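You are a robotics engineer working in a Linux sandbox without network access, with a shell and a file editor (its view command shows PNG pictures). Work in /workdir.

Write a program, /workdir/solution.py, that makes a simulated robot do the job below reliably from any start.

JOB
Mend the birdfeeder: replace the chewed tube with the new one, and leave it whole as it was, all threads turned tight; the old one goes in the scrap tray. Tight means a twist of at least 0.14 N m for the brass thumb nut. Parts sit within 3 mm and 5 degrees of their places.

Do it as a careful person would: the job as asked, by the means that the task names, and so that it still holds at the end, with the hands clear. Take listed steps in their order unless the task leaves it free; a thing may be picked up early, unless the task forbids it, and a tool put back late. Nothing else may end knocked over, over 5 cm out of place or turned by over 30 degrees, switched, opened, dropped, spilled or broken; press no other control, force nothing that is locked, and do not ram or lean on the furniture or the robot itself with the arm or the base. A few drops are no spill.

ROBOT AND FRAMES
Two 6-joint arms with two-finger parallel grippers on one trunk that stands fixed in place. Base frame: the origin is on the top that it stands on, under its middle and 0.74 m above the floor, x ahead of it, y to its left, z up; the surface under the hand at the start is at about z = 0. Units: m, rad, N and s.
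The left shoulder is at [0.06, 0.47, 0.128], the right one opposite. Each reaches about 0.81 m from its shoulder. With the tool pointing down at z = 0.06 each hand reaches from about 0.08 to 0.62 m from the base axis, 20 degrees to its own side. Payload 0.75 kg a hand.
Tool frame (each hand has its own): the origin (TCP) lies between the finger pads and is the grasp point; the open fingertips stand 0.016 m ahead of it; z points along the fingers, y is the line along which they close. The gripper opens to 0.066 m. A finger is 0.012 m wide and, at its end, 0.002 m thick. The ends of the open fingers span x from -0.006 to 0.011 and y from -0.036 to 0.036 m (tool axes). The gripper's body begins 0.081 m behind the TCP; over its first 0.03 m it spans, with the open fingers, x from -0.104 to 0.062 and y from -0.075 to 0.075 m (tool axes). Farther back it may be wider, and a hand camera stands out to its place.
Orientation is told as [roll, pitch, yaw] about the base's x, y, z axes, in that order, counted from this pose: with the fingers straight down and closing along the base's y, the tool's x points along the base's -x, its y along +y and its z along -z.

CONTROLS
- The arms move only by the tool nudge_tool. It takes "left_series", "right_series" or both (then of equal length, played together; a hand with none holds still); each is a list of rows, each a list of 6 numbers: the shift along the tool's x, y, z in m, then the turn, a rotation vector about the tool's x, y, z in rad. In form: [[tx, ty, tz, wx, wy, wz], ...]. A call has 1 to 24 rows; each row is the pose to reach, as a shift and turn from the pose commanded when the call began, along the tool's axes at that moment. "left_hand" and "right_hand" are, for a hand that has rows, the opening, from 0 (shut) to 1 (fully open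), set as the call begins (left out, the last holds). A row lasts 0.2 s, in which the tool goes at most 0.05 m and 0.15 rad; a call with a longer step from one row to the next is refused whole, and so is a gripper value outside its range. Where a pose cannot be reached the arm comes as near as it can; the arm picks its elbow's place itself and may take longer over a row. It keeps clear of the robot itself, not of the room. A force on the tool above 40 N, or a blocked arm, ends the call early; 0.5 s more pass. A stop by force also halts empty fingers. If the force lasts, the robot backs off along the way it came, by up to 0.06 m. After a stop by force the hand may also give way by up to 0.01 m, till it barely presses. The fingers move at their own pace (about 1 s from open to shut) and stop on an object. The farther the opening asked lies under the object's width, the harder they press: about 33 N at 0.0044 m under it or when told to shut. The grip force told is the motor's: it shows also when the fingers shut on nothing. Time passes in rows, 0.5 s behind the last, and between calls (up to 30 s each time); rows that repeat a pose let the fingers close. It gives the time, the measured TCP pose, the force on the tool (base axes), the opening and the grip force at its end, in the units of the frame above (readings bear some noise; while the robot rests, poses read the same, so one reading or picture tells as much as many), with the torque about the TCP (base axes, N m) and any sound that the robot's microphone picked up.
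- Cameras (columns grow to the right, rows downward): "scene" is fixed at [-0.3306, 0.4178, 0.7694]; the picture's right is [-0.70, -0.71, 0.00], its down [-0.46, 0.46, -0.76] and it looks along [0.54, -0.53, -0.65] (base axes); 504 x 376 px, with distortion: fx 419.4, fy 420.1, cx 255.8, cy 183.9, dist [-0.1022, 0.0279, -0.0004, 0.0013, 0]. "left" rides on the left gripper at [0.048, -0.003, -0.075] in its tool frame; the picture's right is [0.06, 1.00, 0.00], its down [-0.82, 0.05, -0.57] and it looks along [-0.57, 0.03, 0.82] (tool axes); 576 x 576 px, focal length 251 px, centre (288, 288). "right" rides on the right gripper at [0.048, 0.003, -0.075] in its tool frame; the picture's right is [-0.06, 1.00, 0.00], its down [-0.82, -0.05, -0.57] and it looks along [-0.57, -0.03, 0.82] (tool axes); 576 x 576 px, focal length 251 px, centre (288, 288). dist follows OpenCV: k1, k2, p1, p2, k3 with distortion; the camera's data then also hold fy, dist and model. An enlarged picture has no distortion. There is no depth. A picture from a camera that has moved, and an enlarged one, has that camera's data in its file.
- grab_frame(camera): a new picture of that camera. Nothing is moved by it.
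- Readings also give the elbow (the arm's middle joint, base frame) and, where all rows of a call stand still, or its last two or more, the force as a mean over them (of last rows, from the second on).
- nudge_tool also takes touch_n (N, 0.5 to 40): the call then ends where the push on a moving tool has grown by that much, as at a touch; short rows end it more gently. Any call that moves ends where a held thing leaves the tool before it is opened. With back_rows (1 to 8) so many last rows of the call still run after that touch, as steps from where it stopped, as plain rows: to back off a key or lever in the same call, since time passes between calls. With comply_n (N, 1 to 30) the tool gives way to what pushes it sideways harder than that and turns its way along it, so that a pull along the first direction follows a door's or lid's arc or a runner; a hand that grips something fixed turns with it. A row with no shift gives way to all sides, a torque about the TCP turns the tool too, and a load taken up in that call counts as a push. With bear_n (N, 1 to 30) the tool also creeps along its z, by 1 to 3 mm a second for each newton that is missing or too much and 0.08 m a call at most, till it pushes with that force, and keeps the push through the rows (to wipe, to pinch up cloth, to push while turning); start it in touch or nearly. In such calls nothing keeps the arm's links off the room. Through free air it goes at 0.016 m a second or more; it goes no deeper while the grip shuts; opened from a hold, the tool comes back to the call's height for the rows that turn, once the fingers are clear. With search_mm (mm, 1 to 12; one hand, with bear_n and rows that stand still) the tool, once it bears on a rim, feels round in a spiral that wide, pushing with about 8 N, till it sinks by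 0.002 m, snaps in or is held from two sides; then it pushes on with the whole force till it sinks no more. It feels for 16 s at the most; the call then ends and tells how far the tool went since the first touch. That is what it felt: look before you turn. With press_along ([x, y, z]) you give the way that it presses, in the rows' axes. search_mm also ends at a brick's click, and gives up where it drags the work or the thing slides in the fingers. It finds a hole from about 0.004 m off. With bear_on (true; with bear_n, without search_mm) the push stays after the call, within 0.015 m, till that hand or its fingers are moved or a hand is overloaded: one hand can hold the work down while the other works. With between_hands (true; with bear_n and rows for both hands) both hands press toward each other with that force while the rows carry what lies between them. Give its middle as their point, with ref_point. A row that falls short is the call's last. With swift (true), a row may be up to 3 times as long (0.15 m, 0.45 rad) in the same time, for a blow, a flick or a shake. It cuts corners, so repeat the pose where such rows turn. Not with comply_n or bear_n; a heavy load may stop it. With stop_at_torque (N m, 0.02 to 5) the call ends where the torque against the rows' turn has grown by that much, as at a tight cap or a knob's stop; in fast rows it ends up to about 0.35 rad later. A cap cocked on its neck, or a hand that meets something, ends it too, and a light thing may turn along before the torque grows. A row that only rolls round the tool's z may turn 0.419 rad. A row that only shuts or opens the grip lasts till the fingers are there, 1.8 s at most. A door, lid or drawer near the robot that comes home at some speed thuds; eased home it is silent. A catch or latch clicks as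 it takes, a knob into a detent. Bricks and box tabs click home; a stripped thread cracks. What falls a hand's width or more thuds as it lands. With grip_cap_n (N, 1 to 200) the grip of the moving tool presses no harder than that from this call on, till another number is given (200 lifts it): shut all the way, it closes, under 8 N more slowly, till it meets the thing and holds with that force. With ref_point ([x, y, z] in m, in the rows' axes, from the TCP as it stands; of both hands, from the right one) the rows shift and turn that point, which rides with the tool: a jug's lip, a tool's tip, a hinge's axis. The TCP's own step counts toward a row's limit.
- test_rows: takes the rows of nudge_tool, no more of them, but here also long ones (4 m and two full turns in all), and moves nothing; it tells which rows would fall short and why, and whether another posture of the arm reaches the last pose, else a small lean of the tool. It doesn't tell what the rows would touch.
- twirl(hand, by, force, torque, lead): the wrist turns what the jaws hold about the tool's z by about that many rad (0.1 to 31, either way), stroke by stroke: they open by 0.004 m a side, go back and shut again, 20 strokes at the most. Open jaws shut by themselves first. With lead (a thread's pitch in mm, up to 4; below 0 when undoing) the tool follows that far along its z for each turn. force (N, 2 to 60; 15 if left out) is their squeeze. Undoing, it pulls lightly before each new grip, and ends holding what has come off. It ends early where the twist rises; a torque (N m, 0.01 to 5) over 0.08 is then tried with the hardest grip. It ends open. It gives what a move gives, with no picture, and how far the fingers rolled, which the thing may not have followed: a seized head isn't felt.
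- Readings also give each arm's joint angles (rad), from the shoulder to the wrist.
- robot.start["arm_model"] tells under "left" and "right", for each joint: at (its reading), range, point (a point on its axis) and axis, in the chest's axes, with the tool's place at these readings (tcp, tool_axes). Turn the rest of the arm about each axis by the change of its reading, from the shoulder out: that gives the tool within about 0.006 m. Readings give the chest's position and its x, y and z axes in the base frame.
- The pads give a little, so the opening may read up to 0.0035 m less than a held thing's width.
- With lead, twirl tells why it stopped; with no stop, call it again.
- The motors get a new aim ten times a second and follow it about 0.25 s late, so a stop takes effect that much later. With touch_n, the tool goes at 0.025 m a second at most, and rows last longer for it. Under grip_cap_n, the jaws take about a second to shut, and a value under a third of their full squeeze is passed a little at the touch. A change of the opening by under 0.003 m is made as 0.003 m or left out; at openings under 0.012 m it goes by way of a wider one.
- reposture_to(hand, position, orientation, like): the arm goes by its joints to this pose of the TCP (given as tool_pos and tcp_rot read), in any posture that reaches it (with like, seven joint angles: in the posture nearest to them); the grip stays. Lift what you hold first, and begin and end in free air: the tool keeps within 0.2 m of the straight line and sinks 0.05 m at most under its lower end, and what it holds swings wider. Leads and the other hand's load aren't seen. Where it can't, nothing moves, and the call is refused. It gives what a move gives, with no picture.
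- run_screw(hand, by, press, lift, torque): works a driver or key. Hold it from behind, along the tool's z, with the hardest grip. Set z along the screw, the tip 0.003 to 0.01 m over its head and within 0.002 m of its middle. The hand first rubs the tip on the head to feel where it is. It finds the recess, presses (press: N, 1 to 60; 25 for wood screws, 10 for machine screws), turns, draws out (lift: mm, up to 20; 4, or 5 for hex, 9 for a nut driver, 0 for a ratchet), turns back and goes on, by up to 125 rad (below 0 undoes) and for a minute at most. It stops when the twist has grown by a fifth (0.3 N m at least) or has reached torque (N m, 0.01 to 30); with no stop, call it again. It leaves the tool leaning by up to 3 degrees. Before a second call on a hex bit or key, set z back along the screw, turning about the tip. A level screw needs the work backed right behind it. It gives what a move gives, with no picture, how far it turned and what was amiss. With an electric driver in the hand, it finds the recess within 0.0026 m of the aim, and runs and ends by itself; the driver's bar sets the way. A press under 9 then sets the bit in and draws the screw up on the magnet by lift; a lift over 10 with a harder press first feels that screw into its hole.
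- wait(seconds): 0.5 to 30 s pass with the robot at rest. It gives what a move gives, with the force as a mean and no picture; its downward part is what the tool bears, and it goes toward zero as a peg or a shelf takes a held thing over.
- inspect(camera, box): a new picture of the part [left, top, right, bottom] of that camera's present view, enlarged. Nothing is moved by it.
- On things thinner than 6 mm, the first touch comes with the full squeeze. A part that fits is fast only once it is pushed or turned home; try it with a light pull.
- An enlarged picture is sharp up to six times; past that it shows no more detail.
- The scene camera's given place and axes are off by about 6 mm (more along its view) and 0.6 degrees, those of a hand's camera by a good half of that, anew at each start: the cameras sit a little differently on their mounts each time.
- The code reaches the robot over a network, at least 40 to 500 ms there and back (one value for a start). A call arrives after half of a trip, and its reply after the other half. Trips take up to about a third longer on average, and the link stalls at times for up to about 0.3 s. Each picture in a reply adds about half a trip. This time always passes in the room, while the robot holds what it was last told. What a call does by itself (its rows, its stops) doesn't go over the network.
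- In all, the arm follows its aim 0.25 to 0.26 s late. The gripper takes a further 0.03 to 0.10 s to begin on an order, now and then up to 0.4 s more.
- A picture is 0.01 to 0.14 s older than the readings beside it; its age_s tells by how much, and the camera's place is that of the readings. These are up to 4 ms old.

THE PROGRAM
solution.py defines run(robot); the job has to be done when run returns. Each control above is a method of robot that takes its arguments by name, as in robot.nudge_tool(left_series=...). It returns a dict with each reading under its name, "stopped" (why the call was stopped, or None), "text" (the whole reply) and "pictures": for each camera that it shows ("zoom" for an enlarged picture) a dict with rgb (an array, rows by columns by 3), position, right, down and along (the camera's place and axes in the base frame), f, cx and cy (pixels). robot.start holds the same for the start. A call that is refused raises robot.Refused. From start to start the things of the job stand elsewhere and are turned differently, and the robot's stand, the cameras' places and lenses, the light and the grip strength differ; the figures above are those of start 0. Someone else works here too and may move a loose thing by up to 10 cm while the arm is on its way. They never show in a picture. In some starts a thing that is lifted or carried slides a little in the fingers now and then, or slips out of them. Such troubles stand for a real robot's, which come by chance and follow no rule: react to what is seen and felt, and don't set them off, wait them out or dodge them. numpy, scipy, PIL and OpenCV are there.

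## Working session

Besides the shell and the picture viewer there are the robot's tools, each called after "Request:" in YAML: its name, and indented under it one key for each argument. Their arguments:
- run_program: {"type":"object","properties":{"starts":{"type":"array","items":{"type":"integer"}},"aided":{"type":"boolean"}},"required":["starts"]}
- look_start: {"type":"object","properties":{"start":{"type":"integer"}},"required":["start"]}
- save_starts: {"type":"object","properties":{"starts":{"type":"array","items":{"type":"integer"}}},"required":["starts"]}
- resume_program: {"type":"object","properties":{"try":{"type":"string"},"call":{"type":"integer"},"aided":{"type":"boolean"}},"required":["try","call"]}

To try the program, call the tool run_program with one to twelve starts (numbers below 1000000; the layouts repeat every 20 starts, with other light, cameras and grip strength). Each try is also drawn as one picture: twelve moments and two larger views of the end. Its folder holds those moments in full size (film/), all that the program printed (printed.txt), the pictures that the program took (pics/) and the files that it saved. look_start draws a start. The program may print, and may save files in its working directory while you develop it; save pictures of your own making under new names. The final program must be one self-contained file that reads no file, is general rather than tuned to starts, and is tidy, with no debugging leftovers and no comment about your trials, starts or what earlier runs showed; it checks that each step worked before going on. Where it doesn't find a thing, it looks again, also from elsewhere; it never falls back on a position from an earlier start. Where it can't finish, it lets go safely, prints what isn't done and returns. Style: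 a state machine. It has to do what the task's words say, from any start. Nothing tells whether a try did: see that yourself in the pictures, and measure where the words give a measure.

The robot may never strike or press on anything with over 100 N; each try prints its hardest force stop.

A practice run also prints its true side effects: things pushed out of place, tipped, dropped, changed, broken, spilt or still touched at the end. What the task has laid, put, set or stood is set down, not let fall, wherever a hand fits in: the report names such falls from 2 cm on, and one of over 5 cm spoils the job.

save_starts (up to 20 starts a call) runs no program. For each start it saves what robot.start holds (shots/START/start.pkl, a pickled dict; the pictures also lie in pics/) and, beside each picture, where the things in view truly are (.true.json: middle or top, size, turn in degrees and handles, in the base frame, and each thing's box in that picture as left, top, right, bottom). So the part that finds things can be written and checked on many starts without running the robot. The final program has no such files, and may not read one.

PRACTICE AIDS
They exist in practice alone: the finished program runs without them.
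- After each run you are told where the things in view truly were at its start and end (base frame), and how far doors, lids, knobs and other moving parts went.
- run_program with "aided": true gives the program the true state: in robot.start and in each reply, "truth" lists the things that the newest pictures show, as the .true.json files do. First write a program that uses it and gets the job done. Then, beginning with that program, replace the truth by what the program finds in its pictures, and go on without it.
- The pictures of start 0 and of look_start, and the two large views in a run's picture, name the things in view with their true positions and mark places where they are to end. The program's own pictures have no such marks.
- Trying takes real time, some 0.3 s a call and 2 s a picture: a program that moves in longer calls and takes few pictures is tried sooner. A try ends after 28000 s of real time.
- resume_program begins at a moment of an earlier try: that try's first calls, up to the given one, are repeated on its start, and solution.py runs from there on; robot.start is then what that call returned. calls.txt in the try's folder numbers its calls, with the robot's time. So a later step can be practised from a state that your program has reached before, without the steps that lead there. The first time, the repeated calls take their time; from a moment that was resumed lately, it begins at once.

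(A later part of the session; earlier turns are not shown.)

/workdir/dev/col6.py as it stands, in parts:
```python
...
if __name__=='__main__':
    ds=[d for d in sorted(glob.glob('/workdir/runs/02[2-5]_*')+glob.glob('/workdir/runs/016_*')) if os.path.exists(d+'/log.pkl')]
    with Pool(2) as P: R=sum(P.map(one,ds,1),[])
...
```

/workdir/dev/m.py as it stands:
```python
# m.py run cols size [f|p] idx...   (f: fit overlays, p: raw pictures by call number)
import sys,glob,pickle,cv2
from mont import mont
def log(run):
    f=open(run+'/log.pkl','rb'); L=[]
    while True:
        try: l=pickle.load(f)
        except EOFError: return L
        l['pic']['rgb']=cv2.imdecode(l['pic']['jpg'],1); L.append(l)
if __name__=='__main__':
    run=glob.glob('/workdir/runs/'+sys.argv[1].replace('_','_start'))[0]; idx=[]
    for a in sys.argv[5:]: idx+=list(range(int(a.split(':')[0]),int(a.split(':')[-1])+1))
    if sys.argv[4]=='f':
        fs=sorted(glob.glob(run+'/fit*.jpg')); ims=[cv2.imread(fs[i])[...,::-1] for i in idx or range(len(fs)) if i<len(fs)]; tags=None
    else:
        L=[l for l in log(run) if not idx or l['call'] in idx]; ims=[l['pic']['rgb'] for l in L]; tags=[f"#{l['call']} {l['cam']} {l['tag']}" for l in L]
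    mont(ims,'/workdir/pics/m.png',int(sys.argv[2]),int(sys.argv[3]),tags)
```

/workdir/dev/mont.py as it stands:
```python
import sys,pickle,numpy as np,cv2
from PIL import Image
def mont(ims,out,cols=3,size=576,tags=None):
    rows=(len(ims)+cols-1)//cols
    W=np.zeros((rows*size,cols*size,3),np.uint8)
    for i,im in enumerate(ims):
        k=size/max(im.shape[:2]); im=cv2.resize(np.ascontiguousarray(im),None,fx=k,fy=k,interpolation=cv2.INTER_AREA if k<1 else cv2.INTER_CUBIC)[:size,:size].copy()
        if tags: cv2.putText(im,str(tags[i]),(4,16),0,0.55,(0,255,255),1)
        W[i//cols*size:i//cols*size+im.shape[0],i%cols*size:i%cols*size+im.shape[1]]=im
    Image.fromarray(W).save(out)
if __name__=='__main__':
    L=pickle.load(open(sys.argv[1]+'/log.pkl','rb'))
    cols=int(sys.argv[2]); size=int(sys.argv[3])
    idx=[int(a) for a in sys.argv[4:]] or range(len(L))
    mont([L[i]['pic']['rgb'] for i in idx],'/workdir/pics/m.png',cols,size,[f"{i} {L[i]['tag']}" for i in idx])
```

Request:
resume_program:
  try: "037_start7212"
  call: 296
  aided: true

```text
start 7212: the program ran to its end; ended at 581 s after 2 calls; force stops 0; side effects: bf nut is still touched; picture: runs/041_start7212/film.png
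truly, at the start (base frame, m): new tube middle [0.153, 0.238, 0.06], turned -163.0 degrees; feeder roof middle [0.15, 0.03, 0.142], turned -90.0 degrees; brass thumb nut middle [0.15, 0.03, 0.184], turned -90.0 degrees; chewed tube middle [0.15, 0.03, 0.066], turned -90.0 degrees; scrap top [0.15, -0.24, 0.004], turned -90.0 degrees; feeder leaflet middle [0.409, -0.088, 0.133], turned -79.0 degrees; feeder dish middle [0.15, 0.03, 0.086], turned -90.0 degrees; scrap tray middle [0.15, -0.24, 0.02], turned -90.0 degrees; bird seed carton middle [0.53, 0.4, 0.095], turned -78.0 degrees
truly, at the end (base frame, m): new tube middle [0.149, 0.026, 0.066], turned -86.0 degrees; feeder roof middle [0.15, 0.027, 0.142], turned -89.0 degrees; brass thumb nut middle [0.15, 0.027, 0.188], turned -77.0 degrees; chewed tube middle [0.15, -0.236, 0.064], turned -120.0 degrees; scrap top [0.15, -0.24, 0.004], turned -90.0 degrees; feeder dish middle [0.15, 0.027, 0.086], turned -86.0 degrees; scrap tray middle [0.15, -0.24, 0.02], turned -90.0 degrees; feeder leaflet middle [0.409, -0.088, 0.133], turned -79.0 degrees
new tube {'centre': [0.149, 0.026, 0.066], 'yaw': -86.0, 'tilt': 0, 'foot_top_z': [0.006, 0.126]}
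feeder roof {'centre': [0.15, 0.027, 0.142], 'yaw': -89.0, 'tilt': 0, 'foot_top_z': [0.119, 0.165]}
brass thumb nut {'centre': [0.15, 0.027, 0.188], 'yaw': -77.0, 'tilt': 0, 'foot_top_z': [0.169, 0.207]}
chewed tube {'centre': [0.15, -0.236, 0.064], 'yaw': -120.0, 'tilt': 0, 'foot_top_z': [0.004, 0.124]}
feeder dish {'centre': [0.15, 0.027, 0.086], 'yaw': -86.0, 'tilt': 0, 'foot_top_z': [0.0, 0.171]}
```

Request:
resume_program:
  try: "037_start7212"
  call: 297
  aided: true

```text
start 7212: the program ran to its end; ended at 586 s after 2 calls; force stops 0; side effects: bf nut is still touched; picture: runs/042_start7212/film.png
truly, at the start (base frame, m): new tube middle [0.153, 0.238, 0.06], turned -163.0 degrees; feeder roof middle [0.15, 0.03, 0.142], turned -90.0 degrees; brass thumb nut middle [0.15, 0.03, 0.184], turned -90.0 degrees; chewed tube middle [0.15, 0.03, 0.066], turned -90.0 degrees; scrap top [0.15, -0.24, 0.004], turned -90.0 degrees; feeder leaflet middle [0.409, -0.088, 0.133], turned -79.0 degrees; feeder dish middle [0.15, 0.03, 0.086], turned -90.0 degrees; scrap tray middle [0.15, -0.24, 0.02], turned -90.0 degrees; bird seed carton middle [0.53, 0.4, 0.095], turned -78.0 degrees
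truly, at the end (base frame, m): new tube middle [0.15, 0.027, 0.066], turned -111.0 degrees; feeder roof middle [0.151, 0.028, 0.142], turned -113.0 degrees; brass thumb nut middle [0.151, 0.028, 0.188], turned -156.0 degrees; chewed tube middle [0.15, -0.236, 0.064], turned -120.0 degrees; scrap top [0.15, -0.24, 0.004], turned -90.0 degrees; feeder dish middle [0.151, 0.028, 0.086], turned -110.0 degrees; scrap tray middle [0.15, -0.24, 0.02], turned -90.0 degrees; feeder leaflet middle [0.409, -0.088, 0.133], turned -79.0 degrees
new tube {'centre': [0.15, 0.027, 0.066], 'yaw': -111.0, 'tilt': 0, 'foot_top_z': [0.006, 0.126]}
feeder roof {'centre': [0.151, 0.028, 0.142], 'yaw': -113.0, 'tilt': 0, 'foot_top_z': [0.119, 0.165]}
brass thumb nut {'centre': [0.151, 0.028, 0.188], 'yaw': -156.0, 'tilt': 0, 'foot_top_z': [0.169, 0.207]}
chewed tube {'centre': [0.15, -0.236, 0.064], 'yaw': -120.0, 'tilt': 0, 'foot_top_z': [0.004, 0.124]}
feeder dish {'centre': [0.151, 0.028, 0.086], 'yaw': -110.0, 'tilt': 0, 'foot_top_z': [0.0, 0.171]}
```

```bash
cd /workdir; cp dev/final_v4.py /tmp/keep.py; cat dev/src/40_world.py; cat dev/src/55_scout.py
```

```text
# ---------------------------------------------------------------- what is where

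HANDS = ("left", "right")


def spread(xy, z, tilt=0.0, yaw=0.0):
    """Standard deviations of a pose, from millimetres and degrees."""
    return np.array([xy * MM, xy * MM, z * MM, tilt * DEG, tilt * DEG, yaw * DEG])


ARM_ERRORS = {"joints": np.array([0.7, 0.7, 0.7, 2, 2, 2]) * DEG, "sag": np.array([0, 0.02, 0.02, 0.02, 0.03, 0]),
              "camera": spread(2.2, 4.5, 0.3, 0.3)}
ERRORS = {**{f"{hand} {what}": ARM_ERRORS[what] for hand in HANDS for what in ARM_ERRORS},
          "scene camera": spread(5, 9, 0.5, 0.5)}
BLOCKS = [*ERRORS, "tremor", *EDGES]


class World:
    """One Kalman filter over the things' poses and the errors of the arms and the cameras.

    Every picture is fitted with the things' edges, so the robot calibrates itself as it works.
    A thing's pose is kept relative to its holder: the table (None), another thing or a hand.
    """

    def __init__(self, start):
        self.chains = {hand: Chain(start["arm_model"][hand], start["chest position"]) for hand in HANDS}
        self.joints = {hand: self.chains[hand].rest for hand in HANDS}
        self.gaps = {hand: start[f"{hand}_finger_gap"] for hand in HANDS}
        self.mounts = {hand: inv(self.chains[hand].tool) @ Picture.pose_in(start["pictures"][hand])
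                       for hand in HANDS}
        self.block = {name: slice(6 * i, 6 * i + 6) for i, name in enumerate(BLOCKS)}
        self.x = np.zeros(6 * len(BLOCKS))
        self.cov = np.zeros((len(self.x),) * 2)
        self.random = np.random.default_rng(0)
        self.forget()

    def forget(self):
        self.holder, self.base, self.perches_known = {}, {}, set()
        for name in BLOCKS:
            self.reset(name, ERRORS.get(name, np.zeros(6)))

    def doubt(self, share):
        """Allow for what was learnt of the arms and cameras being partly wrong."""
        for name, deviations in ERRORS.items():
            self.loosen(name, share * deviations)

    def trial(self):
        """A copy in which to try out a guess."""
        trial = copy.copy(self)
        for name in ("x", "cov", "holder", "base", "perches_known"):
            setattr(trial, name, getattr(self, name).copy())
        return trial

    def adopt(self, trial):
        vars(self).update(vars(trial))

    def reset(self, name, deviations):
        block = self.block[name]
        self.x[block] = self.cov[block, :] = self.cov[:, block] = 0
        self.cov[block, block] = np.diag(np.square(deviations))

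    def put(self, thing, pose, deviations, holder=None):
        """Start a thing's estimate afresh."""
        self.holder[thing], self.base[thing] = holder, inv(self.pose(holder)) @ pose
        self.reset(thing, deviations)

    def held_by(self, holder):
        return [thing for thing in self.holder if self.holder[thing] == holder]

    def loosen(self, thing, deviations):
        """Allow for the thing having moved by that much."""
        block = self.block[thing]
        self.cov[block, block] += np.diag(np.square(deviations))

    def joint_error(self, hand, joints, x=None):
        x = self.x if x is None else x
        pose, points, axes = self.chains[hand].forward(joints)
        lever = np.cross(axes, pose[:3, 3] - points)[:, 2]
        return x[self.block[f"{hand} joints"]] - x[self.block[f"{hand} sag"]] * lever

    def pose(self, name, x=None, picture=None):
        """The true pose of a thing or a hand."""
        x = self.x if x is None else x
        if name is None:
            return np.eye(4)
        if name not in HANDS:
            return self.pose(self.holder[name], x, picture) @ self.base[name] @ twist(x[self.block[name]])
        joints = (picture or self).joints[name]
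        pose = self.chains[name].forward(joints + self.joint_error(name, joints, x))[0]
        return pose @ twist(x[self.block["tremor"]]) if picture and picture.camera == name else pose

    def camera(self, name, x=None, picture=None):
        x = self.x if x is None else x
        told = self.pose(name, x, picture) @ self.mounts[name] if name in HANDS else picture.told
        return told @ twist(x[self.block[f"{name} camera"]])

    def picture(self, camera, data):
        return Picture(camera, data, dict(self.joints), self.gaps.get(camera))

    def views(self, picture, things, x):
        """The things' poses in the camera's frame."""
        back = inv(self.camera(picture.camera, x, picture))
        return [back @ self.pose(thing, x, picture) for thing in things]

    def behind_fingers(self, picture, pixels, x):
        out = np.zeros(pixels.shape[:-1], bool)
        if picture.camera in HANDS:
            tool, = self.views(picture, [picture.camera], x)
            corners = np.array([TIP_OUTER + 70 * FRONT_WAY, TIP_OUTER, TIP_FRONT, TIP_BACK,
                                TIP_BACK + 70 * BACK_WAY]) * MM + (0, picture.gap / 2, 0)
            for side in (1, -1):
                outline = picture.pixels(apply(tool, corners * (1, side, 1)))
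                inward = side * unit(np.diff(outline, axis=0))[:, ::-1] * (1, -1)
                depth = ((pixels[..., None, :] - outline[:-1]) * inward).sum(-1).min(-1)
                out |= depth > -3 - 0.008 * picture.f
        return out

    def edges_of(self, thing, picture):
        """A tube's perches count only once it is known which way they point."""
        if thing in HANDS:
            return finger_edges(picture.gap)
        fallen = thing in LYING_EDGES and lying(self.pose(thing))
        return (LYING_EDGES if fallen else EDGES)[thing] + PERCHES * (thing in self.perches_known)

    def outline(self, picture, things, x, only=None):
        """The edges that should show, each with how its points move as its thing's view does."""
        others = {name: view for name, view in zip(self.holder, self.views(picture, self.holder, x))}
        edges = []
        for index, (thing, view) in enumerate(zip(things, self.views(picture, things, x))):
            for shape, channel, sign in only or self.edges_of(thing, picture):
                points, tangents, outward = shape(inv(view)[:3, 3])
                seen = apply(view, points)
                pixels = picture.pixels(seen)
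                keep = picture.shows(pixels) & (seen[:, 2] > 0.02)
                if thing not in HANDS:
                    keep &= ~self.behind_fingers(picture, pixels, x)
                    for other, pose in others.items():
                        back = inv(pose)
                        margin = -0.6 * MM if other == thing else 0.6 * MM
                        keep &= ~hidden(apply(back, seen), back[:3, 3], SOLIDS[other], margin)
                if keep.sum() < 3:
                    continue
                along = picture.pixels(apply(view, points + 1e-4 * tangents)) - pixels
                away = picture.pixels(apply(view, points + 1e-4 * outward)) - pixels
                normals = unit(along[:, ::-1] * (1, -1))
                normals *= np.sign((normals * away).sum(1))[:, None]
                slant = -(normals * seen[:, :2]).sum(1) / seen[:, 2]
                push = picture.f / seen[:, 2:] * np.c_[normals, slant]
                edges.append({"thing": index, "channel": channel, "sign": sign, "pixels": pixels[keep],
                              "normals": normals[keep], "rates": np.c_[push, np.cross(seen, push)][keep],
                              "scale": ROUGHNESS.get(thing, 1) * MM * picture.f / seen[keep, 2],
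                              "seen": seen[keep]})
        return edges

    def view_rates(self, picture, things, x):
        """How each thing's pose in the camera's frame changes with the state."""
        backs = [inv(view) for view in self.views(picture, things, x)]
        names = {picture.camera, "tremor"}
        for name in things:
            while name is not None:
                names.add(name)
                name = self.holder.get(name)
        rates = np.zeros((len(things), 6, len(x)))
        for i in range(len(x)):
            if BLOCKS[i // 6].split()[0] in names and self.cov[i, i] > 0:
                for k, view in enumerate(self.views(picture, things, x + 1e-6 * np.eye(len(x))[i])):
                    change = view @ backs[k] / 1e-6
                    rates[k, :, i] = *change[:3, 3], change[2, 1], change[0, 2], change[1, 0]
        return rates

    def likeliest(self, rates, places, clearness, noise, count=120):
        """A particle search for the state, of unit prior, that best explains the steps found."""
        _, sizes, ways = np.linalg.svd(rates / noise[:, None], full_matrices=False)
        ways = ways[:max(1, (sizes > 1).sum())]
        means = np.zeros((count, len(ways)))
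        covs = np.tile(np.eye(len(ways)), (count, 1, 1))
        weights, each = np.ones(count), np.arange(count)
        for i in self.random.permutation(len(rates))[:240]:
            row = ways @ rates[i]
            pull = covs @ row
            variance = pull @ row + noise[i] ** 2
            misses = places[i] - (means @ row)[:, None]
            odds = clearness[i] * np.exp(-0.5 * misses ** 2 / variance[:, None]) / np.sqrt(variance)[:, None]
            odds = np.cumsum(np.c_[odds, np.full(count, 0.04 / noise[i])], 1)
            choice = (odds < self.random.random(count)[:, None] * odds[:, -1:]).sum(1)
            gain = pull * ((choice < misses.shape[1]) / variance)[:, None]
            means += gain * misses[each, np.minimum(choice, misses.shape[1] - 1)][:, None]
            covs -= gain[:, :, None] * pull[:, None, :]
            weights *= np.sqrt(odds[:, -1])
            weights /= weights.sum()
            if (weights ** 2).sum() > 4 / count:
                drawn = self.random.choice(count, count, p=weights)
                means, covs, weights = means[drawn], covs[drawn], np.ones(count)
        return means[weights.argmax()] @ ways

    def match(self, picture, things):
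        """Fit the things' edges: the new state, its covariance and the share found of each thing."""
        self.reset("tremor", spread(0.3, 0.35, 0.08, 0.08))
        values, vectors = np.linalg.eigh(self.cov)
        root = (vectors * np.sqrt(np.maximum(values, 0)))[:, values > 1e-14]
        state, size = np.zeros(root.shape[1]), root.shape[1]
        for stage, doubt in enumerate((1, 0.3, 0, 0)):
            x = self.x + root @ state
            edges = self.outline(picture, things, x)
            if not edges:
                return self.x, self.cov, dict.fromkeys(things, 0.0)
            if stage < 3:
                moves = self.view_rates(picture, things, x) @ root
            for edge in edges:
                edge["rates"] = edge["rates"] @ moves[edge["thing"]]
                reach = int(min(4 + 0.4 * edge["scale"].max() + 3 * doubt * norm(edge["rates"], axis=1).max(), 90))
                edge["places"], edge["clearness"] = picture.steps(
                    edge["pixels"], edge["normals"], edge["channel"], edge["sign"], reach)
            rates, places, clearness, scale = (np.concatenate([edge[key] for edge in edges])
                                               for key in ("rates", "places", "clearness", "scale"))
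            noise = np.hypot(0.7, 0.2 * scale)
            if doubt:
                state = state + doubt * self.likeliest(
                    doubt * rates, places, clearness, np.hypot(noise, 0.06 * doubt * norm(rates, axis=1)))
                continue
            # Each edge may also seem shifted outward as a whole, by blur and shading.
            member = np.repeat(np.arange(len(edges)), [len(edge["scale"]) for edge in edges])
            rates = np.c_[rates, np.eye(len(edges))[member] * np.hypot(0.25, 0.08 * scale)[:, None]]
            prior, step = np.r_[state, np.zeros(len(edges))], np.zeros(rates.shape[1])
            for _ in range(6):
                misses = (places - (rates @ step)[:, None]) / noise[:, None]
                merit = np.sqrt(clearness) * np.maximum(1 - (misses / 3) ** 2, 0) ** 2
                weight = merit.max(1) / noise ** 2
                chosen = places[np.arange(len(places)), merit.argmax(1)]
                sure = np.eye(len(step)) + rates.T @ (rates * weight[:, None])
                step = np.linalg.solve(sure, rates.T @ (weight * chosen) - prior)
            state = state + step[:size]
        owner = np.array([edge["thing"] for edge in edges])[member]
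        found = merit.max(1) > 0.3
        shares = {thing: found[owner == k].sum() / max(16, (owner == k).sum()) for k, thing in enumerate(things)}
        DEBUG.matched(picture, edges, chosen, found, shares)
        return self.x + root @ state, root @ inv(sure)[:size, :size] @ root.T, shares

    def see(self, picture, things, least=0.45):
        """Update from a picture. Gives the things that were really there."""
        things = list(things)
        while things:
            x, cov, shares = self.match(picture, things)
            worst = min(things, key=shares.get)
            if shares[worst] >= least:
                self.x, self.cov = x, cov
                break
            things.remove(worst)
        return things

    def glimpse(self, picture, thing, pose):
        """Update from the thing showing in the picture about where it would at that pose."""
        expected = middle_of(thing, self.views(picture, [thing], self.x)[0])
        ray = unit(middle_of(thing, inv(self.camera(picture.camera, picture=picture)) @ pose))
        moves, = self.view_rates(picture, [thing], self.x)
        rates = np.cross(ray, moves[:3].T + np.cross(moves[3:].T, expected)).T
        gain = self.cov @ rates.T @ inv(rates @ self.cov @ rates.T + (1.5 * SEARCH_PITCH[thing]) ** 2 * np.eye(3))
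        self.x, self.cov = self.x - gain @ np.cross(ray, expected), self.cov - gain @ rates @ self.cov

    def find_slide(self, picture, thing):
        """Shift a held tube's estimate down its axis, as it may have slid, if its edges fit well only there."""
        if self.match(picture, [thing])[2][thing] > 0.75:
            return
        for slide in np.arange(0.005, 0.031, 0.005):
            trial = self.trial()
            trial.base[thing] = self.base[thing] @ frame(-UP * slide)
            trial.loosen(thing, spread(2, 2.5, 2))
            trial.x, _, shares = trial.match(picture, [thing])
            if shares[thing] > 0.85:
                self.adopt(trial)
                return

    def find_perches(self, pictures, thing):
        """Turn a tube's estimate about its axis to where its perches show."""
        pose, block = self.pose(thing), self.block[thing]
        spins = [upright((0, 0), yaw=yaw) for yaw in np.arange(-90, 90, 2) * DEG]
        scores = sum(self.scan(picture, [thing], [pose @ spin for spin in spins], np.zeros((1, 3)), 2 * MM, PERCHES)
                     for picture in pictures)
        DEBUG.note("   perches", np.round(scores[::3, 0] * 100))
        spin, change = spins[scores.argmax()], np.eye(len(self.x))
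        change[block, block] = np.kron(np.eye(2), spin[:3, :3].T)
        self.base[thing], self.x, self.cov = self.base[thing] @ spin, change @ self.x, change @ self.cov @ change.T
        self.loosen(thing, spread(0, 0, 0, 5))
        self.perches_known.add(thing)

    def scan(self, picture, things, poses, shifts, reach, only=None):
        """How well edges and colour agree with the first thing at each of the poses, shifted by each of the shifts."""
        thing, eye = things[0], self.camera(picture.camera, picture=picture)
        shifts = (shifts @ eye[:3, :3])[:, None]
        *bounds, heights = COLOURS.get(thing, ANY_COLOUR)
        coloured = picture.coloured(*bounds)
        trial, scores = self.trial(), np.zeros((len(poses), len(shifts)))
        for score, pose in zip(scores, poses):
            view = inv(eye) @ pose
            middle = middle_of(thing, view)
            if middle[2] < 0.03 or not picture.shows(picture.pixels(middle), -20):
                continue
            tint = np.max([picture.sample(coloured, picture.pixels(apply(view, points) + shifts)).mean(1)
                           for points in colour_lines(thing, heights, inv(view)[:3, 3])], 0)
            likely = tint > 0.35
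            if not likely.any():
                continue
            trial.put(thing, pose, np.zeros(6))
            trial.perches_known, count = set(TUBES) if lying(pose) else set(), 0
            for edge in trial.outline(picture, things, trial.x, only):
                across = np.maximum(reach * picture.f / edge["seen"][:, 2], 1.3)[:, None]
                score[likely] += picture.contrast(picture.pixels(edge["seen"] + shifts[likely]), edge["normals"],
                                                  edge["channel"], edge["sign"], across).sum(1)
                count += len(across)
            score *= tint / (max(count, 50) + 10)
        return scores

    def candidates(self, picture, thing, poses, pitch, half):
        """Each of the poses, shifted on a grid to where it fits best, with its score. The best come first."""
        shifts = grid(pitch, half)
        scores = self.scan(picture, [thing] + self.held_by(thing), poses, shifts, 0.65 * pitch)
        return [(scores[i].max(), frame(shifts[scores[i].argmax()]) @ poses[i]) for i in np.argsort(-scores.max(1))]


# ---------------------------------------------------------------- finding things

CAMERAS = HANDS + ("scene",)
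CRUISE = 0.24
TILE = 0.06
WIDEST_SWING = 100 * DEG
LEAST_SCORE = {"dish": 0.5, "roof": 0.35, "nut": 0.25, "old": 0.28, "new": 0.28, "tray": 0.55}

# Where the left hand goes to look round. The right hand mirrors it.
LOOKOUTS = np.array([[0.12, 0.27, 0.3], [0.27, 0.42, 0.31], [0.25, 0.2, 0.31], [0.03, 0.28, 0.3], [0.22, 0.58, 0.31]])

# The turn that swaps a tube's two bands, after which it looks almost the same.
END_FOR_END = frame(UP * 0.134, turn((np.pi, 0, 0)))


def attitudes(thing):
    """The ways in which a thing may stand."""
    return [upright((0, 0), yaw=yaw * DEG) for yaw in (range(-40, 50, 10) if thing == "tray" else [0])]


def fallen_attitudes(thing, step, rolls=(0,)):
    """The ways in which a thing may lie."""
    return [upright((0, 0), yaw=yaw * DEG) @ tipped(thing, 90 * DEG) @ upright((0, 0), yaw=roll * DEG)
            for yaw in range(0, 360, step) for roll in rolls if thing in LYING_EDGES]


def leeway(thing, pose):
    """How far from a sighting a thing may be. A part may rest on another thing's rim."""
    if thing not in PARTS:
        return spread(40, 0.2) if thing == "dish" else spread(40, 1, 0, 6)
    height, tilt = (2, 3) if thing == "nut" else (7, 7)
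    if lying(pose):
        return np.array([40 * MM, height * MM, 40 * MM, tilt * DEG, 8 * DEG, 0])
    return spread(40, height, tilt)


class Scout:
    """Takes the pictures that keep the world up to date."""

    def __init__(self, rig):
        self.rig, self.world = rig, rig.world

    def look(self, camera, things, least=0.45):
        """Enlarge the first of the things and fit them all. Gives those that were seen."""
        world, thing = self.world, things[0]
        picture = self.close_up(camera, thing, world.pose(thing))
        if thing in TUBES and world.holder[thing] == camera:
            world.find_slide(picture, thing)
        return world.see(picture, things, least)

    def close_up(self, camera, thing, pose):
        radius, height = SIZES[thing]
        return self.rig.picture(camera, middle_of(thing, pose), np.hypot(radius, height / 2) + 0.02)

    def go_to(self, lookout, arms=None):
        for arm in arms or self.rig.arms.values():
            arm.visit(arm.over(lookout * (1, arm.side, 1)), lookout[2])

    def align(self, picture, thing):
        """Correct a camera that may be far off, by a thing whose place is about known."""
        poses = [frame(tile) @ self.world.pose(thing) for tile in grid(TILE, 0.13)]
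        score, pose = self.world.candidates(picture, thing, poses, SEARCH_PITCH[thing], 0.52 * TILE)[0]
        DEBUG.sighted(thing, [(score, pose, picture)])
        if score > LEAST_SCORE[thing]:
            self.world.glimpse(picture, thing, pose)
            self.look(picture.camera, [thing] + self.world.held_by(thing))

    def sightings(self, pictures, thing, resting, pitch):
        """The likeliest places of the thing in these pictures, best first: (pose, picture)."""
        tiles = [tile for tile in grid(TILE, 0.7) if -0.15 < tile[0] < 0.55
                 and all(norm((tile - chain.shoulder)[:2]) > 0.08 for chain in self.world.chains.values())]
        poses = [frame(tile) @ attitude for tile in tiles for attitude in resting]
        if thing in PARTS:
            poses.append(raised(self.world.pose("dish"), PARTS[thing].seat))
        if thing == "roof":
            poses.append(raised(self.world.pose("new"), PARTS["roof"].seat - PARTS["new"].seat))
        last = self.world.pose(thing if thing in self.world.holder else "dish")[:2, 3]
        twins = [other for other in TUBES if thing in TUBES and other != thing]
        found = []
        for picture in pictures:
            places = [middle_of(twin, self.world.pose(twin)) for twin in twins]
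            for score, pose in self.world.candidates(picture, thing, poses, pitch, 0.52 * TILE):
                place = middle_of(thing, pose)
                if score > LEAST_SCORE[thing] and all(norm(place - other) > 0.04 for other in places):
                    places.append(place)
                    found.append((score - 0.4 * max(norm(place[:2] - last), 0.3), pose, picture))
        found.sort(key=lambda sighting: -sighting[0])
        DEBUG.sighted(thing, found)
        return [sighting[1:] for sighting in found]

    def examine(self, thing, pose, camera):
        """Enlarge a sighting and try all attitudes. Gives the better sighting, or None."""
        picture, (radius, _) = self.close_up(camera, thing, pose), SIZES[thing]
        resting = attitudes(thing) + fallen_attitudes(thing, 6, (-22, 0, 22) if thing in TUBES else (0,))
        poses = [pose] + [upright(middle_of(thing, pose)) @ attitude for attitude in resting]
        pitch = min(SEARCH_PITCH[thing], radius / 8)
        score, pose = self.world.candidates(picture, thing, poses, pitch, radius / 3 + 0.02)[0]
        DEBUG.sighted(thing, [(score, pose, picture)])
        return (pose, picture) if score > LEAST_SCORE[thing] else None

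    def overlook(self, thing, pose):
        """Examine a sighting from above. The second view also tells a part from a picture of one."""
        place = middle_of(thing, pose)[:2] + self.world.random.normal(0, 0.025, 2)
        arm = min(self.rig.arms.values(), key=lambda arm: norm(arm.chain.shoulder[:2] - place))
        before, way = arm.pose, np.clip(arm.facing(place), -WIDEST_SWING, WIDEST_SWING)
        spots = arm.chain.shoulder[:2] + np.outer(np.linspace(0.18, 0.4, 23), (np.cos(way), np.sin(way)))
        spots = spots[(norm(spots, axis=1) > 0.18) & (abs(spots[:, 1]) < abs(arm.chain.shoulder[1]) + 0.19)]
        spot = spots[norm(spots - place, axis=1).argmin()]
        arm.visit(arm.over(np.r_[spot, 0.3]), 0.3)
        sighting = self.examine(thing, pose, arm.hand)
        arm.visit(before, 0.3)
        return sighting

    def accept(self, thing, pose, picture):
        """Fit the thing's edges at a sighting, and believe it if they are there."""
        fits = {}
        for guess in [pose] + [pose @ END_FOR_END] * (thing in TUBES and lying(pose)):
            trial = self.world.trial()
            trial.put(thing, guess, leeway(thing, guess))
            trial.perches_known.discard(thing)
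            trial.glimpse(picture, thing, guess)
            trial.x, trial.cov, shares = trial.match(picture, [thing] + trial.held_by(thing))
            fits[shares[thing]] = trial
        if max(fits) < 0.55:
            return False
        self.world.adopt(fits[max(fits)])
        if thing in TUBES:
            self.world.find_perches([picture], thing)
        return True

    def find(self, thing):
        """Search the whole table, from one lookout after the other, for the thing standing and then lying."""
        pitch = SEARCH_PITCH[thing]
        searches = [(attitudes(thing), pitch)]
        if thing in LYING_EDGES:
            searches.append((fallen_attitudes(thing, 15), pitch * (1 + (thing in TUBES))))
        for lookout in LOOKOUTS:
            self.go_to(lookout)
            pictures = [self.rig.picture(camera) for camera in CAMERAS]
            for search in searches:
                for pose, picture in self.sightings(pictures, thing, *search)[:4]:
                    sighting = self.examine(thing, pose, picture.camera)
                    if sighting and thing in PARTS:
                        sighting = self.overlook(thing, sighting[0])
                    if sighting and self.accept(thing, *sighting):
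                        return
        raise NotFound(f"the {NAMES[thing]} cannot be found")
```

```bash
cd /workdir/dev; cat mk.sh final.sh e0.py; echo ----; cat e12.py | cut -c1-160; echo ----; cat res.py | cut -c1-160; echo ---; cat n.sh; cat ed.py; ls
```

```text
#!/bin/bash
cat /workdir/dev/src/[1-5]*.py /workdir/dev/dbg.py /workdir/dev/$1 > /workdir/solution.py; python3 -m py_compile /workdir/solution.py && rm -rf /workdir/__pycache__
#!/bin/bash
# the tidy, self-contained program
cat /workdir/dev/src/[0-5]*.py | grep -v 'DEBUG\.' > /workdir/solution.py
python3 -m py_compile /workdir/solution.py && rm -rf /workdir/__pycache__; wc -l /workdir/solution.py

----

def run(robot):
    DEBUG.begin(robot); job=Job(robot); w=job.world; rig=job.rig
    rnd=np.random.default_rng(int(robot.start['pictures']['scene']['rgb'].sum())%100000)
    todo={'old':['lift'],'new':['lift','travel'][int(rnd.random()<.5):]}
    lift0,inspect0=Job.lift,Job.inspect; homes=[]
    def lift(s):
        global MOST_SLIDE
        a,t=s.arm,s.thing
        if not todo.get(t): return lift0(s)
        mode=todo[t].pop(0); d=rnd.uniform(.013,.026) if mode=='lift' else rnd.uniform(.02,.026); G=inv(a.pose)@w.pose(t)
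        def move(*g,**k):
            del a.move; a.grip(WIDE_OPEN); a.move(raised(a.pose,d),step=.005); a.grip(0); a.move(*g,**k)
        a.move=move; keep=MOST_SLIDE; DEBUG.say('SLIDE',t,mode,d)
        if mode=='travel': MOST_SLIDE=1
        try: r=lift0(s)
        finally: MOST_SLIDE=keep
        if mode=='travel': w.put(t,a.pose@G,spread(.5,.5,.5,1),a.hand)
        return r
    def inspect(s):
        if not homes:
            DEBUG.say('AT INSPECT',DEBUG.true('dish'),DEBUG.true('new'))
            homes.append(s.home); s.home=s.home+turn(UP*rnd.uniform(-.5,.5))@(0,.075*s.fitter.side,0)
        else: s.home=homes[0]; DEBUG.say('AFTER RESTORE',DEBUG.true('dish'),DEBUG.true('nut'))
        return inspect0(s)
    Job.lift,Job.inspect=lift,inspect
    job.run()
----
# res.py 016_23 STATE nth script : build solution.py for a resume at that state
import sys,base64,zlib,subprocess
from core import *
from sl import states
run,state,nth,script=sys.argv[1:5]
s=[s for s in states('/workdir/runs/'+run.replace('_','_start')) if s['state']==state][int(nth)]
n=int(run.split('_')[1])
import os
st=start(n if os.path.exists(f'/workdir/shots/{n}') else n%20); st.pop('text',None)
for p in st['pictures'].values(): p['rgb']=np.zeros_like(p['rgb'])
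blob=base64.b64encode(zlib.compress(pickle.dumps((st,s))))
open('_res.py','w').write(f'''
import base64,zlib
_ST,_S=pickle.loads(zlib.decompress(base64.b64decode({blob!r})))
def resumed(robot):
    DEBUG.begin(robot)
    class R:
        start=_ST
        def __getattr__(s,k): return getattr(robot,k)
    job=Job(R()); vars(job.world).update(_S['world']); job.rig.call('wait',seconds=.5)
    for a in job.rig.arms.values(): a.aim=a.at_ease()
    for k,v in _S['job'].items(): setattr(job,k,job.rig.arms.get(v) if k in('arm','fitter','scrapper') else v)
    t=Table.__new__(Table); t.cells=grid(t.PITCH,.8); t.room=_S['room'].astype(float); job.planner=Planner(job.world,t)
    if 'clutter' in _S: job.planner.clutter=_S['clutter'].astype(float)
    return job
'''+open(script).read())
subprocess.run(['./mk.sh','_res.py']); print('resume at call',s['call'])
---
#!/bin/bash
# n.sh run from to [width]
sed "s/nudge_tool //; s/'left_series'/n/; s/'right_series'/n/; s/'grip_cap_n': 200, //; s/'\(left\|right\)_hand'/g/; s/, /,/g; s/  */ /g; s/'//g" /workdir/runs/${1/_/_start}/notes.txt | awk -v a=$2 -v b=$3 '/^#[0-9]/{n=substr($1,2)+0} n>=a&&n<=b' | cut -c1-${4:-140}
def sub(f,a,b,n=1):
    import glob
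    f=glob.glob(f'/workdir/dev/src/{f}*')[0] if f[0].isdigit() else f
    s=open(f).read(); assert a in s,(f,a); open(f,'w').write(s.replace(a,b,n))
_res.py
ba1.py
cal1.pkl
col.py
col2.py
col3.py
col4.py
col5.py
col6.py
core.py
db1.py
db2.pkl
db2.py
db3.py
dbg.py
e0.py
e1.py
e10.py
e11.py
e12.py
e13.py
e2.py
e3.py
e4.py
e5.py
e6.py
e7.py
e8.py
e9.py
ed.py
em1.py
f1.py
final.sh
final_v3.py
final_v4.py
fing.py
fing2.py
g1.py
g2.py
g3.py
g3_after.txt
g3_after2.txt
g3_before.txt
g4.py
g5.py
jb.py
k.sh
kin0.py
lib0.py
m.py
mk.sh
mont.py
n.sh
o1.py
o2.py
ov.py
p1.py
p2.py
p3.py
p4.py
plot.py
prof.py
res.py
rp.py
rr.py
s.sh
s1.py
s2.py
s3.py
s4.py
s5.py
sg.py
sl.py
sl2.py
sl3.py
sl4.py
smoke.py
src
src_v1
src_v2
src_v3
src_v4
st1.py
t1.py
t2.py
t3.py
t4.py
t5.py
t6.py
t7.py
t8.py
v1.py
v2.py
vis0.py
y1.py
y2.py
z1.py
```

```bash
cd /workdir; cat > solution.py <<'EOF'
def run(robot):
    for reply in (robot.start, robot.wait(seconds=0.5)):
        print({key: value for key, value in reply.items() if key.startswith("left_")})
EOF
cd dev; cat v1.py | head -20; cat dbg.py | cut -c1-200; grep -n "PERCHES" -A6 src/20_shapes.py | head -40; cat src/30_picture.py
```

```text
from mont import mont
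from PIL import Image
import numpy as np,sys
d=sys.argv[1]; names=sys.argv[2:]
ims=[np.array(Image.open(f'/workdir/runs/{d}/pics/{n}.png').convert('RGB')) for n in names]
mont(ims,'/workdir/pics/m.png',4,400,names)


import pickle
np.set_printoptions(precision=4, suppress=True, linewidth=220)
_NAMES={'new':'new tube','old':'chewed tube','roof':'feeder roof','nut':'brass thumb nut','dish':'feeder dish','tray':'scrap tray'}
class _Debug:
    def __init__(s): s.ims=[]; s.tags=[]; s.save=False; s.n=0; s.verbose=False; s.tag=''; s.truth={}; s.calls=0; s.lines=[]; s.log=[]; s.t=0
    def note(s,*a):
        s.lines.append(' '.join(str(np.round(x,1)) if isinstance(x,np.ndarray) else f'{x:.3f}' if isinstance(x,float) else str(x) for x in a))
        if s.save: open('notes.txt','a').write(s.lines[-1]+'\n')
        elif s.verbose: print(s.lines[-1])
    def say(s,*a):
        s.note(*a)
        if not s.verbose: print(s.lines[-1])
    def begin(s,robot):
        s.save=True
        for t in robot.start.get('truth') or []: s.truth[t['name']]=t
    def state(s,job,state):
        s.tag=f'{state.name} {job.thing}'; w=job.world; e=''
        if job.thing in w.holder:
            P=w.pose(job.thing); e=f"est {np.round(apply(P,UP*SIZES[job.thing][1]/2)*1e3,1)} y{heading(P[:,0])/DEG:.0f} t{lean(P)/DEG:.1f} dish {np.round(w.pose('dish')[:2,3]*1e3,1)} {s.true(job.thing
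        s.note('==',s.tag,f'>{job.target} c{s.calls} t{s.t:.0f}',e)
        pickle.dump(dict(call=s.calls,state=state.name,world={k:v for k,v in vars(w).items() if k!='chains'},room=job.planner and job.planner.table.room.astype(np.float16),clutter=job.planner and job.
            job={k:(v.hand if isinstance(v,Arm) else v) for k,v in vars(job).items() if k not in('rig','world','scout','planner','overviews')}),open('states.pkl','ab'))
    def trouble(s,e):
        import traceback
        s.note('TROUBLE',e)
        if not isinstance(e,Trouble): print(traceback.format_exc()[-600:]); raise SystemExit
    def true(s,n):
        t=s.truth.get(_NAMES[n])
        return f"{n}:{[round(v*1e3) for v in t['centre']]} y{t.get('yaw')} t{t.get('tilt')}" if t else n+':?'
    def called(s,rig,control,arguments,reply):
        s.calls+=1; s.t=reply.get('time_s',s.t)
        for t in reply.get('truth') or []: s.truth[t['name']]=t
        if 'camera' in arguments:
            pic=dict(list(reply['pictures'].values())[0]); pic['jpg']=cv2.imencode('.jpg',pic.pop('rgb'),[1,97,cv2.IMWRITE_JPEG_SAMPLING_FACTOR,cv2.IMWRITE_JPEG_SAMPLING_FACTOR_444])[1]
            w=rig.world
            if s.save: pickle.dump(dict(call=s.calls,tag=s.tag,cam=arguments['camera'],pic=pic,truth=reply.get('truth'),world={k:v for k,v in vars(w).items() if k!='chains'}),open('log.pkl','ab'))
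            s.note(f'#{s.calls}',control,arguments)
            return
        for h in HANDS:
            if arguments.get('hand')==h or h+'_series' in arguments:
                s.note(f'#{s.calls} t{s.t}',control,h,{k:(len(v) if 'series' in k else round(v,3) if isinstance(v,float) else v) for k,v in arguments.items()},'p',rig.world.pose(h)[:3,3]*1e3,'roll',fl
        extra=[l for l in reply['text'].split('\n') if not l.startswith(('left_','right_','left joints allow','right joints allow','time_s','chest'))]
        if extra: s.note('      text:',' | '.join(extra)[:600])
    def sighted(s,thing,found):
        for score,pose,picture in found[:5]: s.note('   sighting',thing,picture.camera,float(score),middle_of(thing,pose)*1e3,f'lean {lean(pose)/DEG:.0f} to {heading(pose[:,2])/DEG:.0f}')
    def matched(s,picture,edges,chosen,found,shares):
        im=np.clip(255*(picture.rgb/255)**.8,0,255).astype(np.uint8).copy()
        px=np.concatenate([e['pixels'] for e in edges])
        for p,f in zip(px,found): cv2.circle(im,(int(round(p[0]*8)),int(round(p[1]*8))),12,(0,255,255) if f else (255,0,255),-1,cv2.LINE_AA,3)
        tag=f"{s.n} #{s.calls} {s.tag} "+' '.join(f'{k}:{v:.2f}' for k,v in shares.items())
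        s.note('   match',picture.camera,tag)
        if s.save:
            cv2.putText(im,tag,(4,16),0,.6,(255,255,0)); cv2.imwrite(f'fit{s.n:03d}.jpg',im[...,::-1])
        else: s.ims.append(im); s.tags.append(tag)
        s.n+=1
DEBUG=_Debug()
107:PERCHES = [edge for end in (1, -1) for edge in ((flanks(2.9, (end * 32, 0, 46.5), (end * 59, 0, 46.5), 7), "any", 1),
108-                                                (port(8.4, end * 31.5), "light", -1))]
109-EDGES = {
110-    "dish": [(ring(78, 22, FAR, 72), "green", 1), (ring(78, 22, NEAR, 72), "any", 1),
111-             (ring(74, 22, FAR, 72), "light", -1), (ring(34, 18, NEAR), "light", 1),
112-             (sides(3, 60, 160, 12), "any", 1), (sides(3, 166, 168.6, 4), "any", 1)],
113-    "roof": [(ring(65, 7, NEAR, 72), "orange", 1), (ring(65, 9, FAR, 72), "orange", 1),


# ---------------------------------------------------------------- pictures

class Picture:
    """A picture, its colour channels and the readings that go with it."""

    def __init__(self, camera, data, joints, gap):
        self.camera, self.joints, self.gap = camera, joints, gap
        self.f, self.centre = data["f"], np.array([data["cx"], data["cy"]]) - 0.5
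        self.told = self.pose_in(data)
        rgb = np.asarray(data["rgb"], np.float32)
        if data.get("dist") is not None and np.any(data["dist"]):
            lens = np.array([[self.f, 0, self.centre[0]], [0, data["fy"], self.centre[1]], [0, 0, 1]])
            plain = np.array([[self.f, 0, self.centre[0]], [0, self.f, self.centre[1]], [0, 0, 1]])
            rgb = cv2.undistort(rgb, lens, np.asarray(data["dist"], float), None, plain)
        self.size = np.array(rgb.shape[1::-1])
        self.rgb = cv2.GaussianBlur(rgb, (0, 0), 0.9)
        logs = np.log(self.rgb + 6)
        red, green, blue = np.moveaxis(logs, 2, 0)
        self.channels = {
            "orange": np.clip((red - green - 0.2) / 0.4, 0, 1),
            "green": np.clip((green - red + 0.05) / 0.4, 0, 1),
            "brass": np.clip((green - blue - 0.45) / 0.7, 0, 1),
            "blue": blue - red,
            "light": 1.5 * np.log(self.rgb.mean(2) + 6),
            "any": 0.7 * logs,
            "hue": np.dstack([red - green, green - blue]),
        }

    @staticmethod
    def pose_in(data):
        return frame(data["position"], squared_up(np.c_[data["right"], data["down"], data["along"]]))

    def pixels(self, points):
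        return self.centre + self.f * points[..., :2] / np.maximum(points[..., 2:], 1e-3)

    def shows(self, pixels, border=3):
        return ((pixels > border) & (pixels < self.size - 1 - border)).all(-1)

    @staticmethod
    def sample(image, pixels):
        return cv2.remap(image, pixels.astype(np.float32), None, cv2.INTER_LINEAR,
                         borderMode=cv2.BORDER_REPLICATE)

    def coloured(self, low, high):
        """1 on and just round the pixels whose hue lies within the bounds, 0 elsewhere."""
        width = 2 * int(self.f / 220) + 1
        return cv2.dilate(cv2.inRange(self.channels["hue"], low, high), np.ones((width, width))) / np.float32(255)

    def contrast(self, pixels, normals, channel, sign, reach):
        """How clearly the channel steps down across each pixel, from 0 to 1."""
        image = self.channels[channel]
        drop = sign * (self.sample(image, pixels - reach * normals) - self.sample(image, pixels + reach * normals))
        clearness = np.clip(0.5 * norm(drop, axis=2), 0, 0.12) if channel == "any" else np.clip(drop, -0.1, 0.2)
        return clearness / 0.2 * self.shows(pixels)

    def steps(self, pixels, normals, channel, sign, reach, keep=4):
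        """The places along each normal where the channel steps down, and how clear each step is."""
        offsets = np.arange(-reach - 1, reach + 1.1, 0.5)
        track = pixels[:, None] + offsets[None, :, None] * normals[:, None]
        beside = (normals[:, ::-1] * (1, -1))[:, None]

        def slope(image):
            profile = sum(self.sample(image, track + k * beside) for k in (-2, -1, 0, 1, 2)) / 5
            return profile[:, :-4] - profile[:, 4:]
        drop, change, offsets = sign * slope(self.channels[channel]), norm(slope(self.rgb), axis=2), offsets[2:-2]
        if channel == "any":
            drop = norm(drop, axis=2)
        peaks = drop[:, 1:-1] * ((drop[:, 1:-1] > drop[:, :-2]) & (drop[:, 1:-1] >= drop[:, 2:]))
        best = np.argsort(-peaks, 1)[:, :keep]
        rows = np.arange(len(pixels))[:, None]
        clearness = np.clip((peaks[rows, best] - 0.04) / 0.2, 0, 1)
        around = np.clip(best[..., None] + 1 + np.arange(-3, 4), 1, len(offsets) - 2)
        at = np.take_along_axis(around, change[rows[..., None], around].argmax(2)[..., None], 2)[..., 0]
        before, top, after = change[rows, at - 1], change[rows, at], change[rows, at + 1]
        shift = np.clip(0.5 * (before - after) / np.minimum(before - 2 * top + after, -1e-6), -1, 1)
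        return offsets[at] + 0.5 * shift, clearness
```

Request:
resume_program:
  try: "037_start7212"
  call: 296

```text
start 7212: the program ran to its end; ended at 581 s after 1 calls; force stops 0; side effects: bf nut is still touched; picture: runs/043_start7212/film.png
truly, at the start (base frame, m): new tube middle [0.153, 0.238, 0.06], turned -163.0 degrees; feeder roof middle [0.15, 0.03, 0.142], turned -90.0 degrees; brass thumb nut middle [0.15, 0.03, 0.184], turned -90.0 degrees; chewed tube middle [0.15, 0.03, 0.066], turned -90.0 degrees; scrap top [0.15, -0.24, 0.004], turned -90.0 degrees; feeder leaflet middle [0.409, -0.088, 0.133], turned -79.0 degrees; feeder dish middle [0.15, 0.03, 0.086], turned -90.0 degrees; scrap tray middle [0.15, -0.24, 0.02], turned -90.0 degrees; bird seed carton middle [0.53, 0.4, 0.095], turned -78.0 degrees
truly, at the end (base frame, m): new tube middle [0.149, 0.026, 0.066], turned -86.0 degrees; feeder roof middle [0.15, 0.027, 0.142], turned -89.0 degrees; brass thumb nut middle [0.15, 0.027, 0.188], turned -77.0 degrees; chewed tube middle [0.15, -0.236, 0.064], turned -120.0 degrees; scrap top [0.15, -0.24, 0.004], turned -90.0 degrees; feeder dish middle [0.15, 0.027, 0.086], turned -86.0 degrees; scrap tray middle [0.15, -0.24, 0.02], turned -90.0 degrees; feeder leaflet middle [0.409, -0.088, 0.133], turned -79.0 degrees
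{'left_tool_pos': [0.1477, 0.0287, 0.1936], 'left_tcp_rot': [0.059, -0.007, 1.607], 'left_force': [2.4, -10.2, 4.4], 'left_ft_torque': [0.32, -0.09, 0.0], 'left_finger_gap': 0.0243, 'left_gripper_force': 33.0, 'left_joint angles': [1.351, 0.328, 0.0, 1.241, 0.056, 1.588, 2.957], 'left_elbow': [0.093, 0.3209, 0.3931]}
{'left_tool_pos': [0.1477, 0.0287, 0.1936], 'left_tcp_rot': [0.059, -0.005, 1.608], 'left_force': [1.5, -10.4, 3.2], 'left_mean force': [1.78, -9.77, 3.58], 'left_ft_torque': [0.29, -0.12, -0.02], 'left_finger_gap': 0.0243, 'left_gripper_force': 32.8, 'left_joint angles': [1.349, 0.328, 0.0, 1.243, 0.058, 1.587, 2.957], 'left_elbow': [0.093, 0.3209, 0.3931]}
```

Request:
resume_program:
  try: "037_start7212"
  call: 297

```text
start 7212: the program ran to its end; ended at 586 s after 1 calls; force stops 0; side effects: bf nut is still touched; picture: runs/044_start7212/film.png
truly, at the start (base frame, m): new tube middle [0.153, 0.238, 0.06], turned -163.0 degrees; feeder roof middle [0.15, 0.03, 0.142], turned -90.0 degrees; brass thumb nut middle [0.15, 0.03, 0.184], turned -90.0 degrees; chewed tube middle [0.15, 0.03, 0.066], turned -90.0 degrees; scrap top [0.15, -0.24, 0.004], turned -90.0 degrees; feeder leaflet middle [0.409, -0.088, 0.133], turned -79.0 degrees; feeder dish middle [0.15, 0.03, 0.086], turned -90.0 degrees; scrap tray middle [0.15, -0.24, 0.02], turned -90.0 degrees; bird seed carton middle [0.53, 0.4, 0.095], turned -78.0 degrees
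truly, at the end (base frame, m): new tube middle [0.15, 0.027, 0.066], turned -111.0 degrees; feeder roof middle [0.151, 0.028, 0.142], turned -113.0 degrees; brass thumb nut middle [0.151, 0.028, 0.188], turned -156.0 degrees; chewed tube middle [0.15, -0.236, 0.064], turned -120.0 degrees; scrap top [0.15, -0.24, 0.004], turned -90.0 degrees; feeder dish middle [0.151, 0.028, 0.086], turned -110.0 degrees; scrap tray middle [0.15, -0.24, 0.02], turned -90.0 degrees; feeder leaflet middle [0.409, -0.088, 0.133], turned -79.0 degrees
{'left_tool_pos': [0.1479, 0.0301, 0.1932], 'left_tcp_rot': [0.009, 0.038, 0.216], 'left_force': [3.6, -9.6, 4.3], 'left_ft_torque': [0.3, 0.1, 0.04], 'left_finger_gap': 0.0243, 'left_gripper_force': 33.0, 'left_joint angles': [1.358, 0.318, 0.0, 1.258, 0.038, 1.576, 1.573], 'left_elbow': [0.092, 0.3229, 0.3941]}
{'left_tool_pos': [0.1479, 0.0302, 0.1932], 'left_tcp_rot': [0.007, 0.036, 0.215], 'left_force': [3.1, -10.3, 3.6], 'left_mean force': [3.25, -9.77, 3.97], 'left_ft_torque': [0.41, 0.15, 0.01], 'left_finger_gap': 0.0243, 'left_gripper_force': 32.8, 'left_joint angles': [1.358, 0.316, 0.0, 1.26, 0.038, 1.573, 1.571], 'left_elbow': [0.0921, 0.3231, 0.3949]}
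```

```bash
cd /workdir; cp dev/final_v4.py solution.py; cd dev; cat core.py | cut -c1-180; cat sl.py | head -30 | cut -c1-180; ls ../runs/*/log.pkl | wc -l; ls -d ../runs/0[23]*/log.pkl | sed 's/.*runs\///; s/\/log.pkl//' | tr '\n' ' '; nproc
```

```text
import glob as _g
for _f in sorted(_g.glob('/workdir/dev/src/*.py'))+['/workdir/dev/dbg.py']: exec(compile(open(_f).read(),_f,'exec'))
from mont import mont
import json,time,sys
def start(s): return pickle.load(open(f'/workdir/shots/{s}/start.pkl','rb'))
def truth(s):
    t={}
    for c in ('scene','left','right'):
        for x in json.load(open(f'/workdir/shots/{s}/pics/000_{c}.true.json'))['things']: t.setdefault(x['name'],x)
    return t
def show(idx=None,cols=4,size=480):
    idx=range(len(DEBUG.ims)) if idx is None else idx
    mont([DEBUG.ims[i] for i in idx],'/workdir/pics/m.png',cols,size,[DEBUG.tags[i] for i in idx])
import m as _m, functools, copy
@functools.cache
def log(run): return {l['call']:l for l in _m.log('/workdir/runs/'+run.replace('_','_start'))}
def at(run,call):
    l=log(run)[call]; w=World(start(int(run.split('_')[1])%20)); vars(w).update(copy.deepcopy(l['world']))
    return w,w.picture(l['cam'],l['pic']),{t['name']:t for t in l['truth'] or []}
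NAMES=_NAMES
from core import *
import glob
def states(run):
    f=open(run+'/states.pkl','rb'); L=[]
    while True:
        try: L.append(pickle.load(f))
        except EOFError: return L
if __name__=='__main__':
  for run in sorted(glob.glob('/workdir/runs/01[346]_*')):
    out=[]
    for s in states(run):
        w=s['world']; t=s['job']['thing']
        if t and w['holder'].get(t) in HANDS and s['state'] in('RELEASE','SCREW_ON'):
            x=w['x'][w['block'][t]]
            if norm(x[:3])>.004 or norm(x[3:5])>3*DEG: out.append(f"{t}>{s['job']['target']} {np.round(x[:3]*1e3,1)} {np.round(x[3:5]/DEG,1)}")
    if out: print(run[-12:],out)
  c=World(start(0)).chains['left']; print(c.limits.T); print(c.axes); print(c.points)
112
020_start15 020_start19 021_start15 021_start19 022_start100 022_start101 022_start102 022_start103 022_start104 022_start106 022_start108 022_start110 022_start114 022_start119 023_start200 023_start201 023_start202 023_start203 023_start204 023_start205 023_start206 023_start207 023_start208 023_start209 024_start210 024_start211 024_start212 024_start213 024_start214 024_start215 024_start216 024_start217 024_start218 024_start219 024_start223 024_start229 025_start100 025_start103 025_start106 025_start108 025_start110 025_start121 025_start124 025_start125 025_start127 025_start131 030_start5363 030_start5565 032_start601 032_start603 032_start604 032_start619 034_start619 035_start628 035_start631 035_start636 035_start644 2
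```

```bash
cd /workdir/dev; ls ../runs/037_start7212/pics | grep png | tail -3; python3 v1.py 037_start7212 472_zoom 473_zoom
```

```text
472_zoom.png
473_zoom.png
475_zoom.png
```

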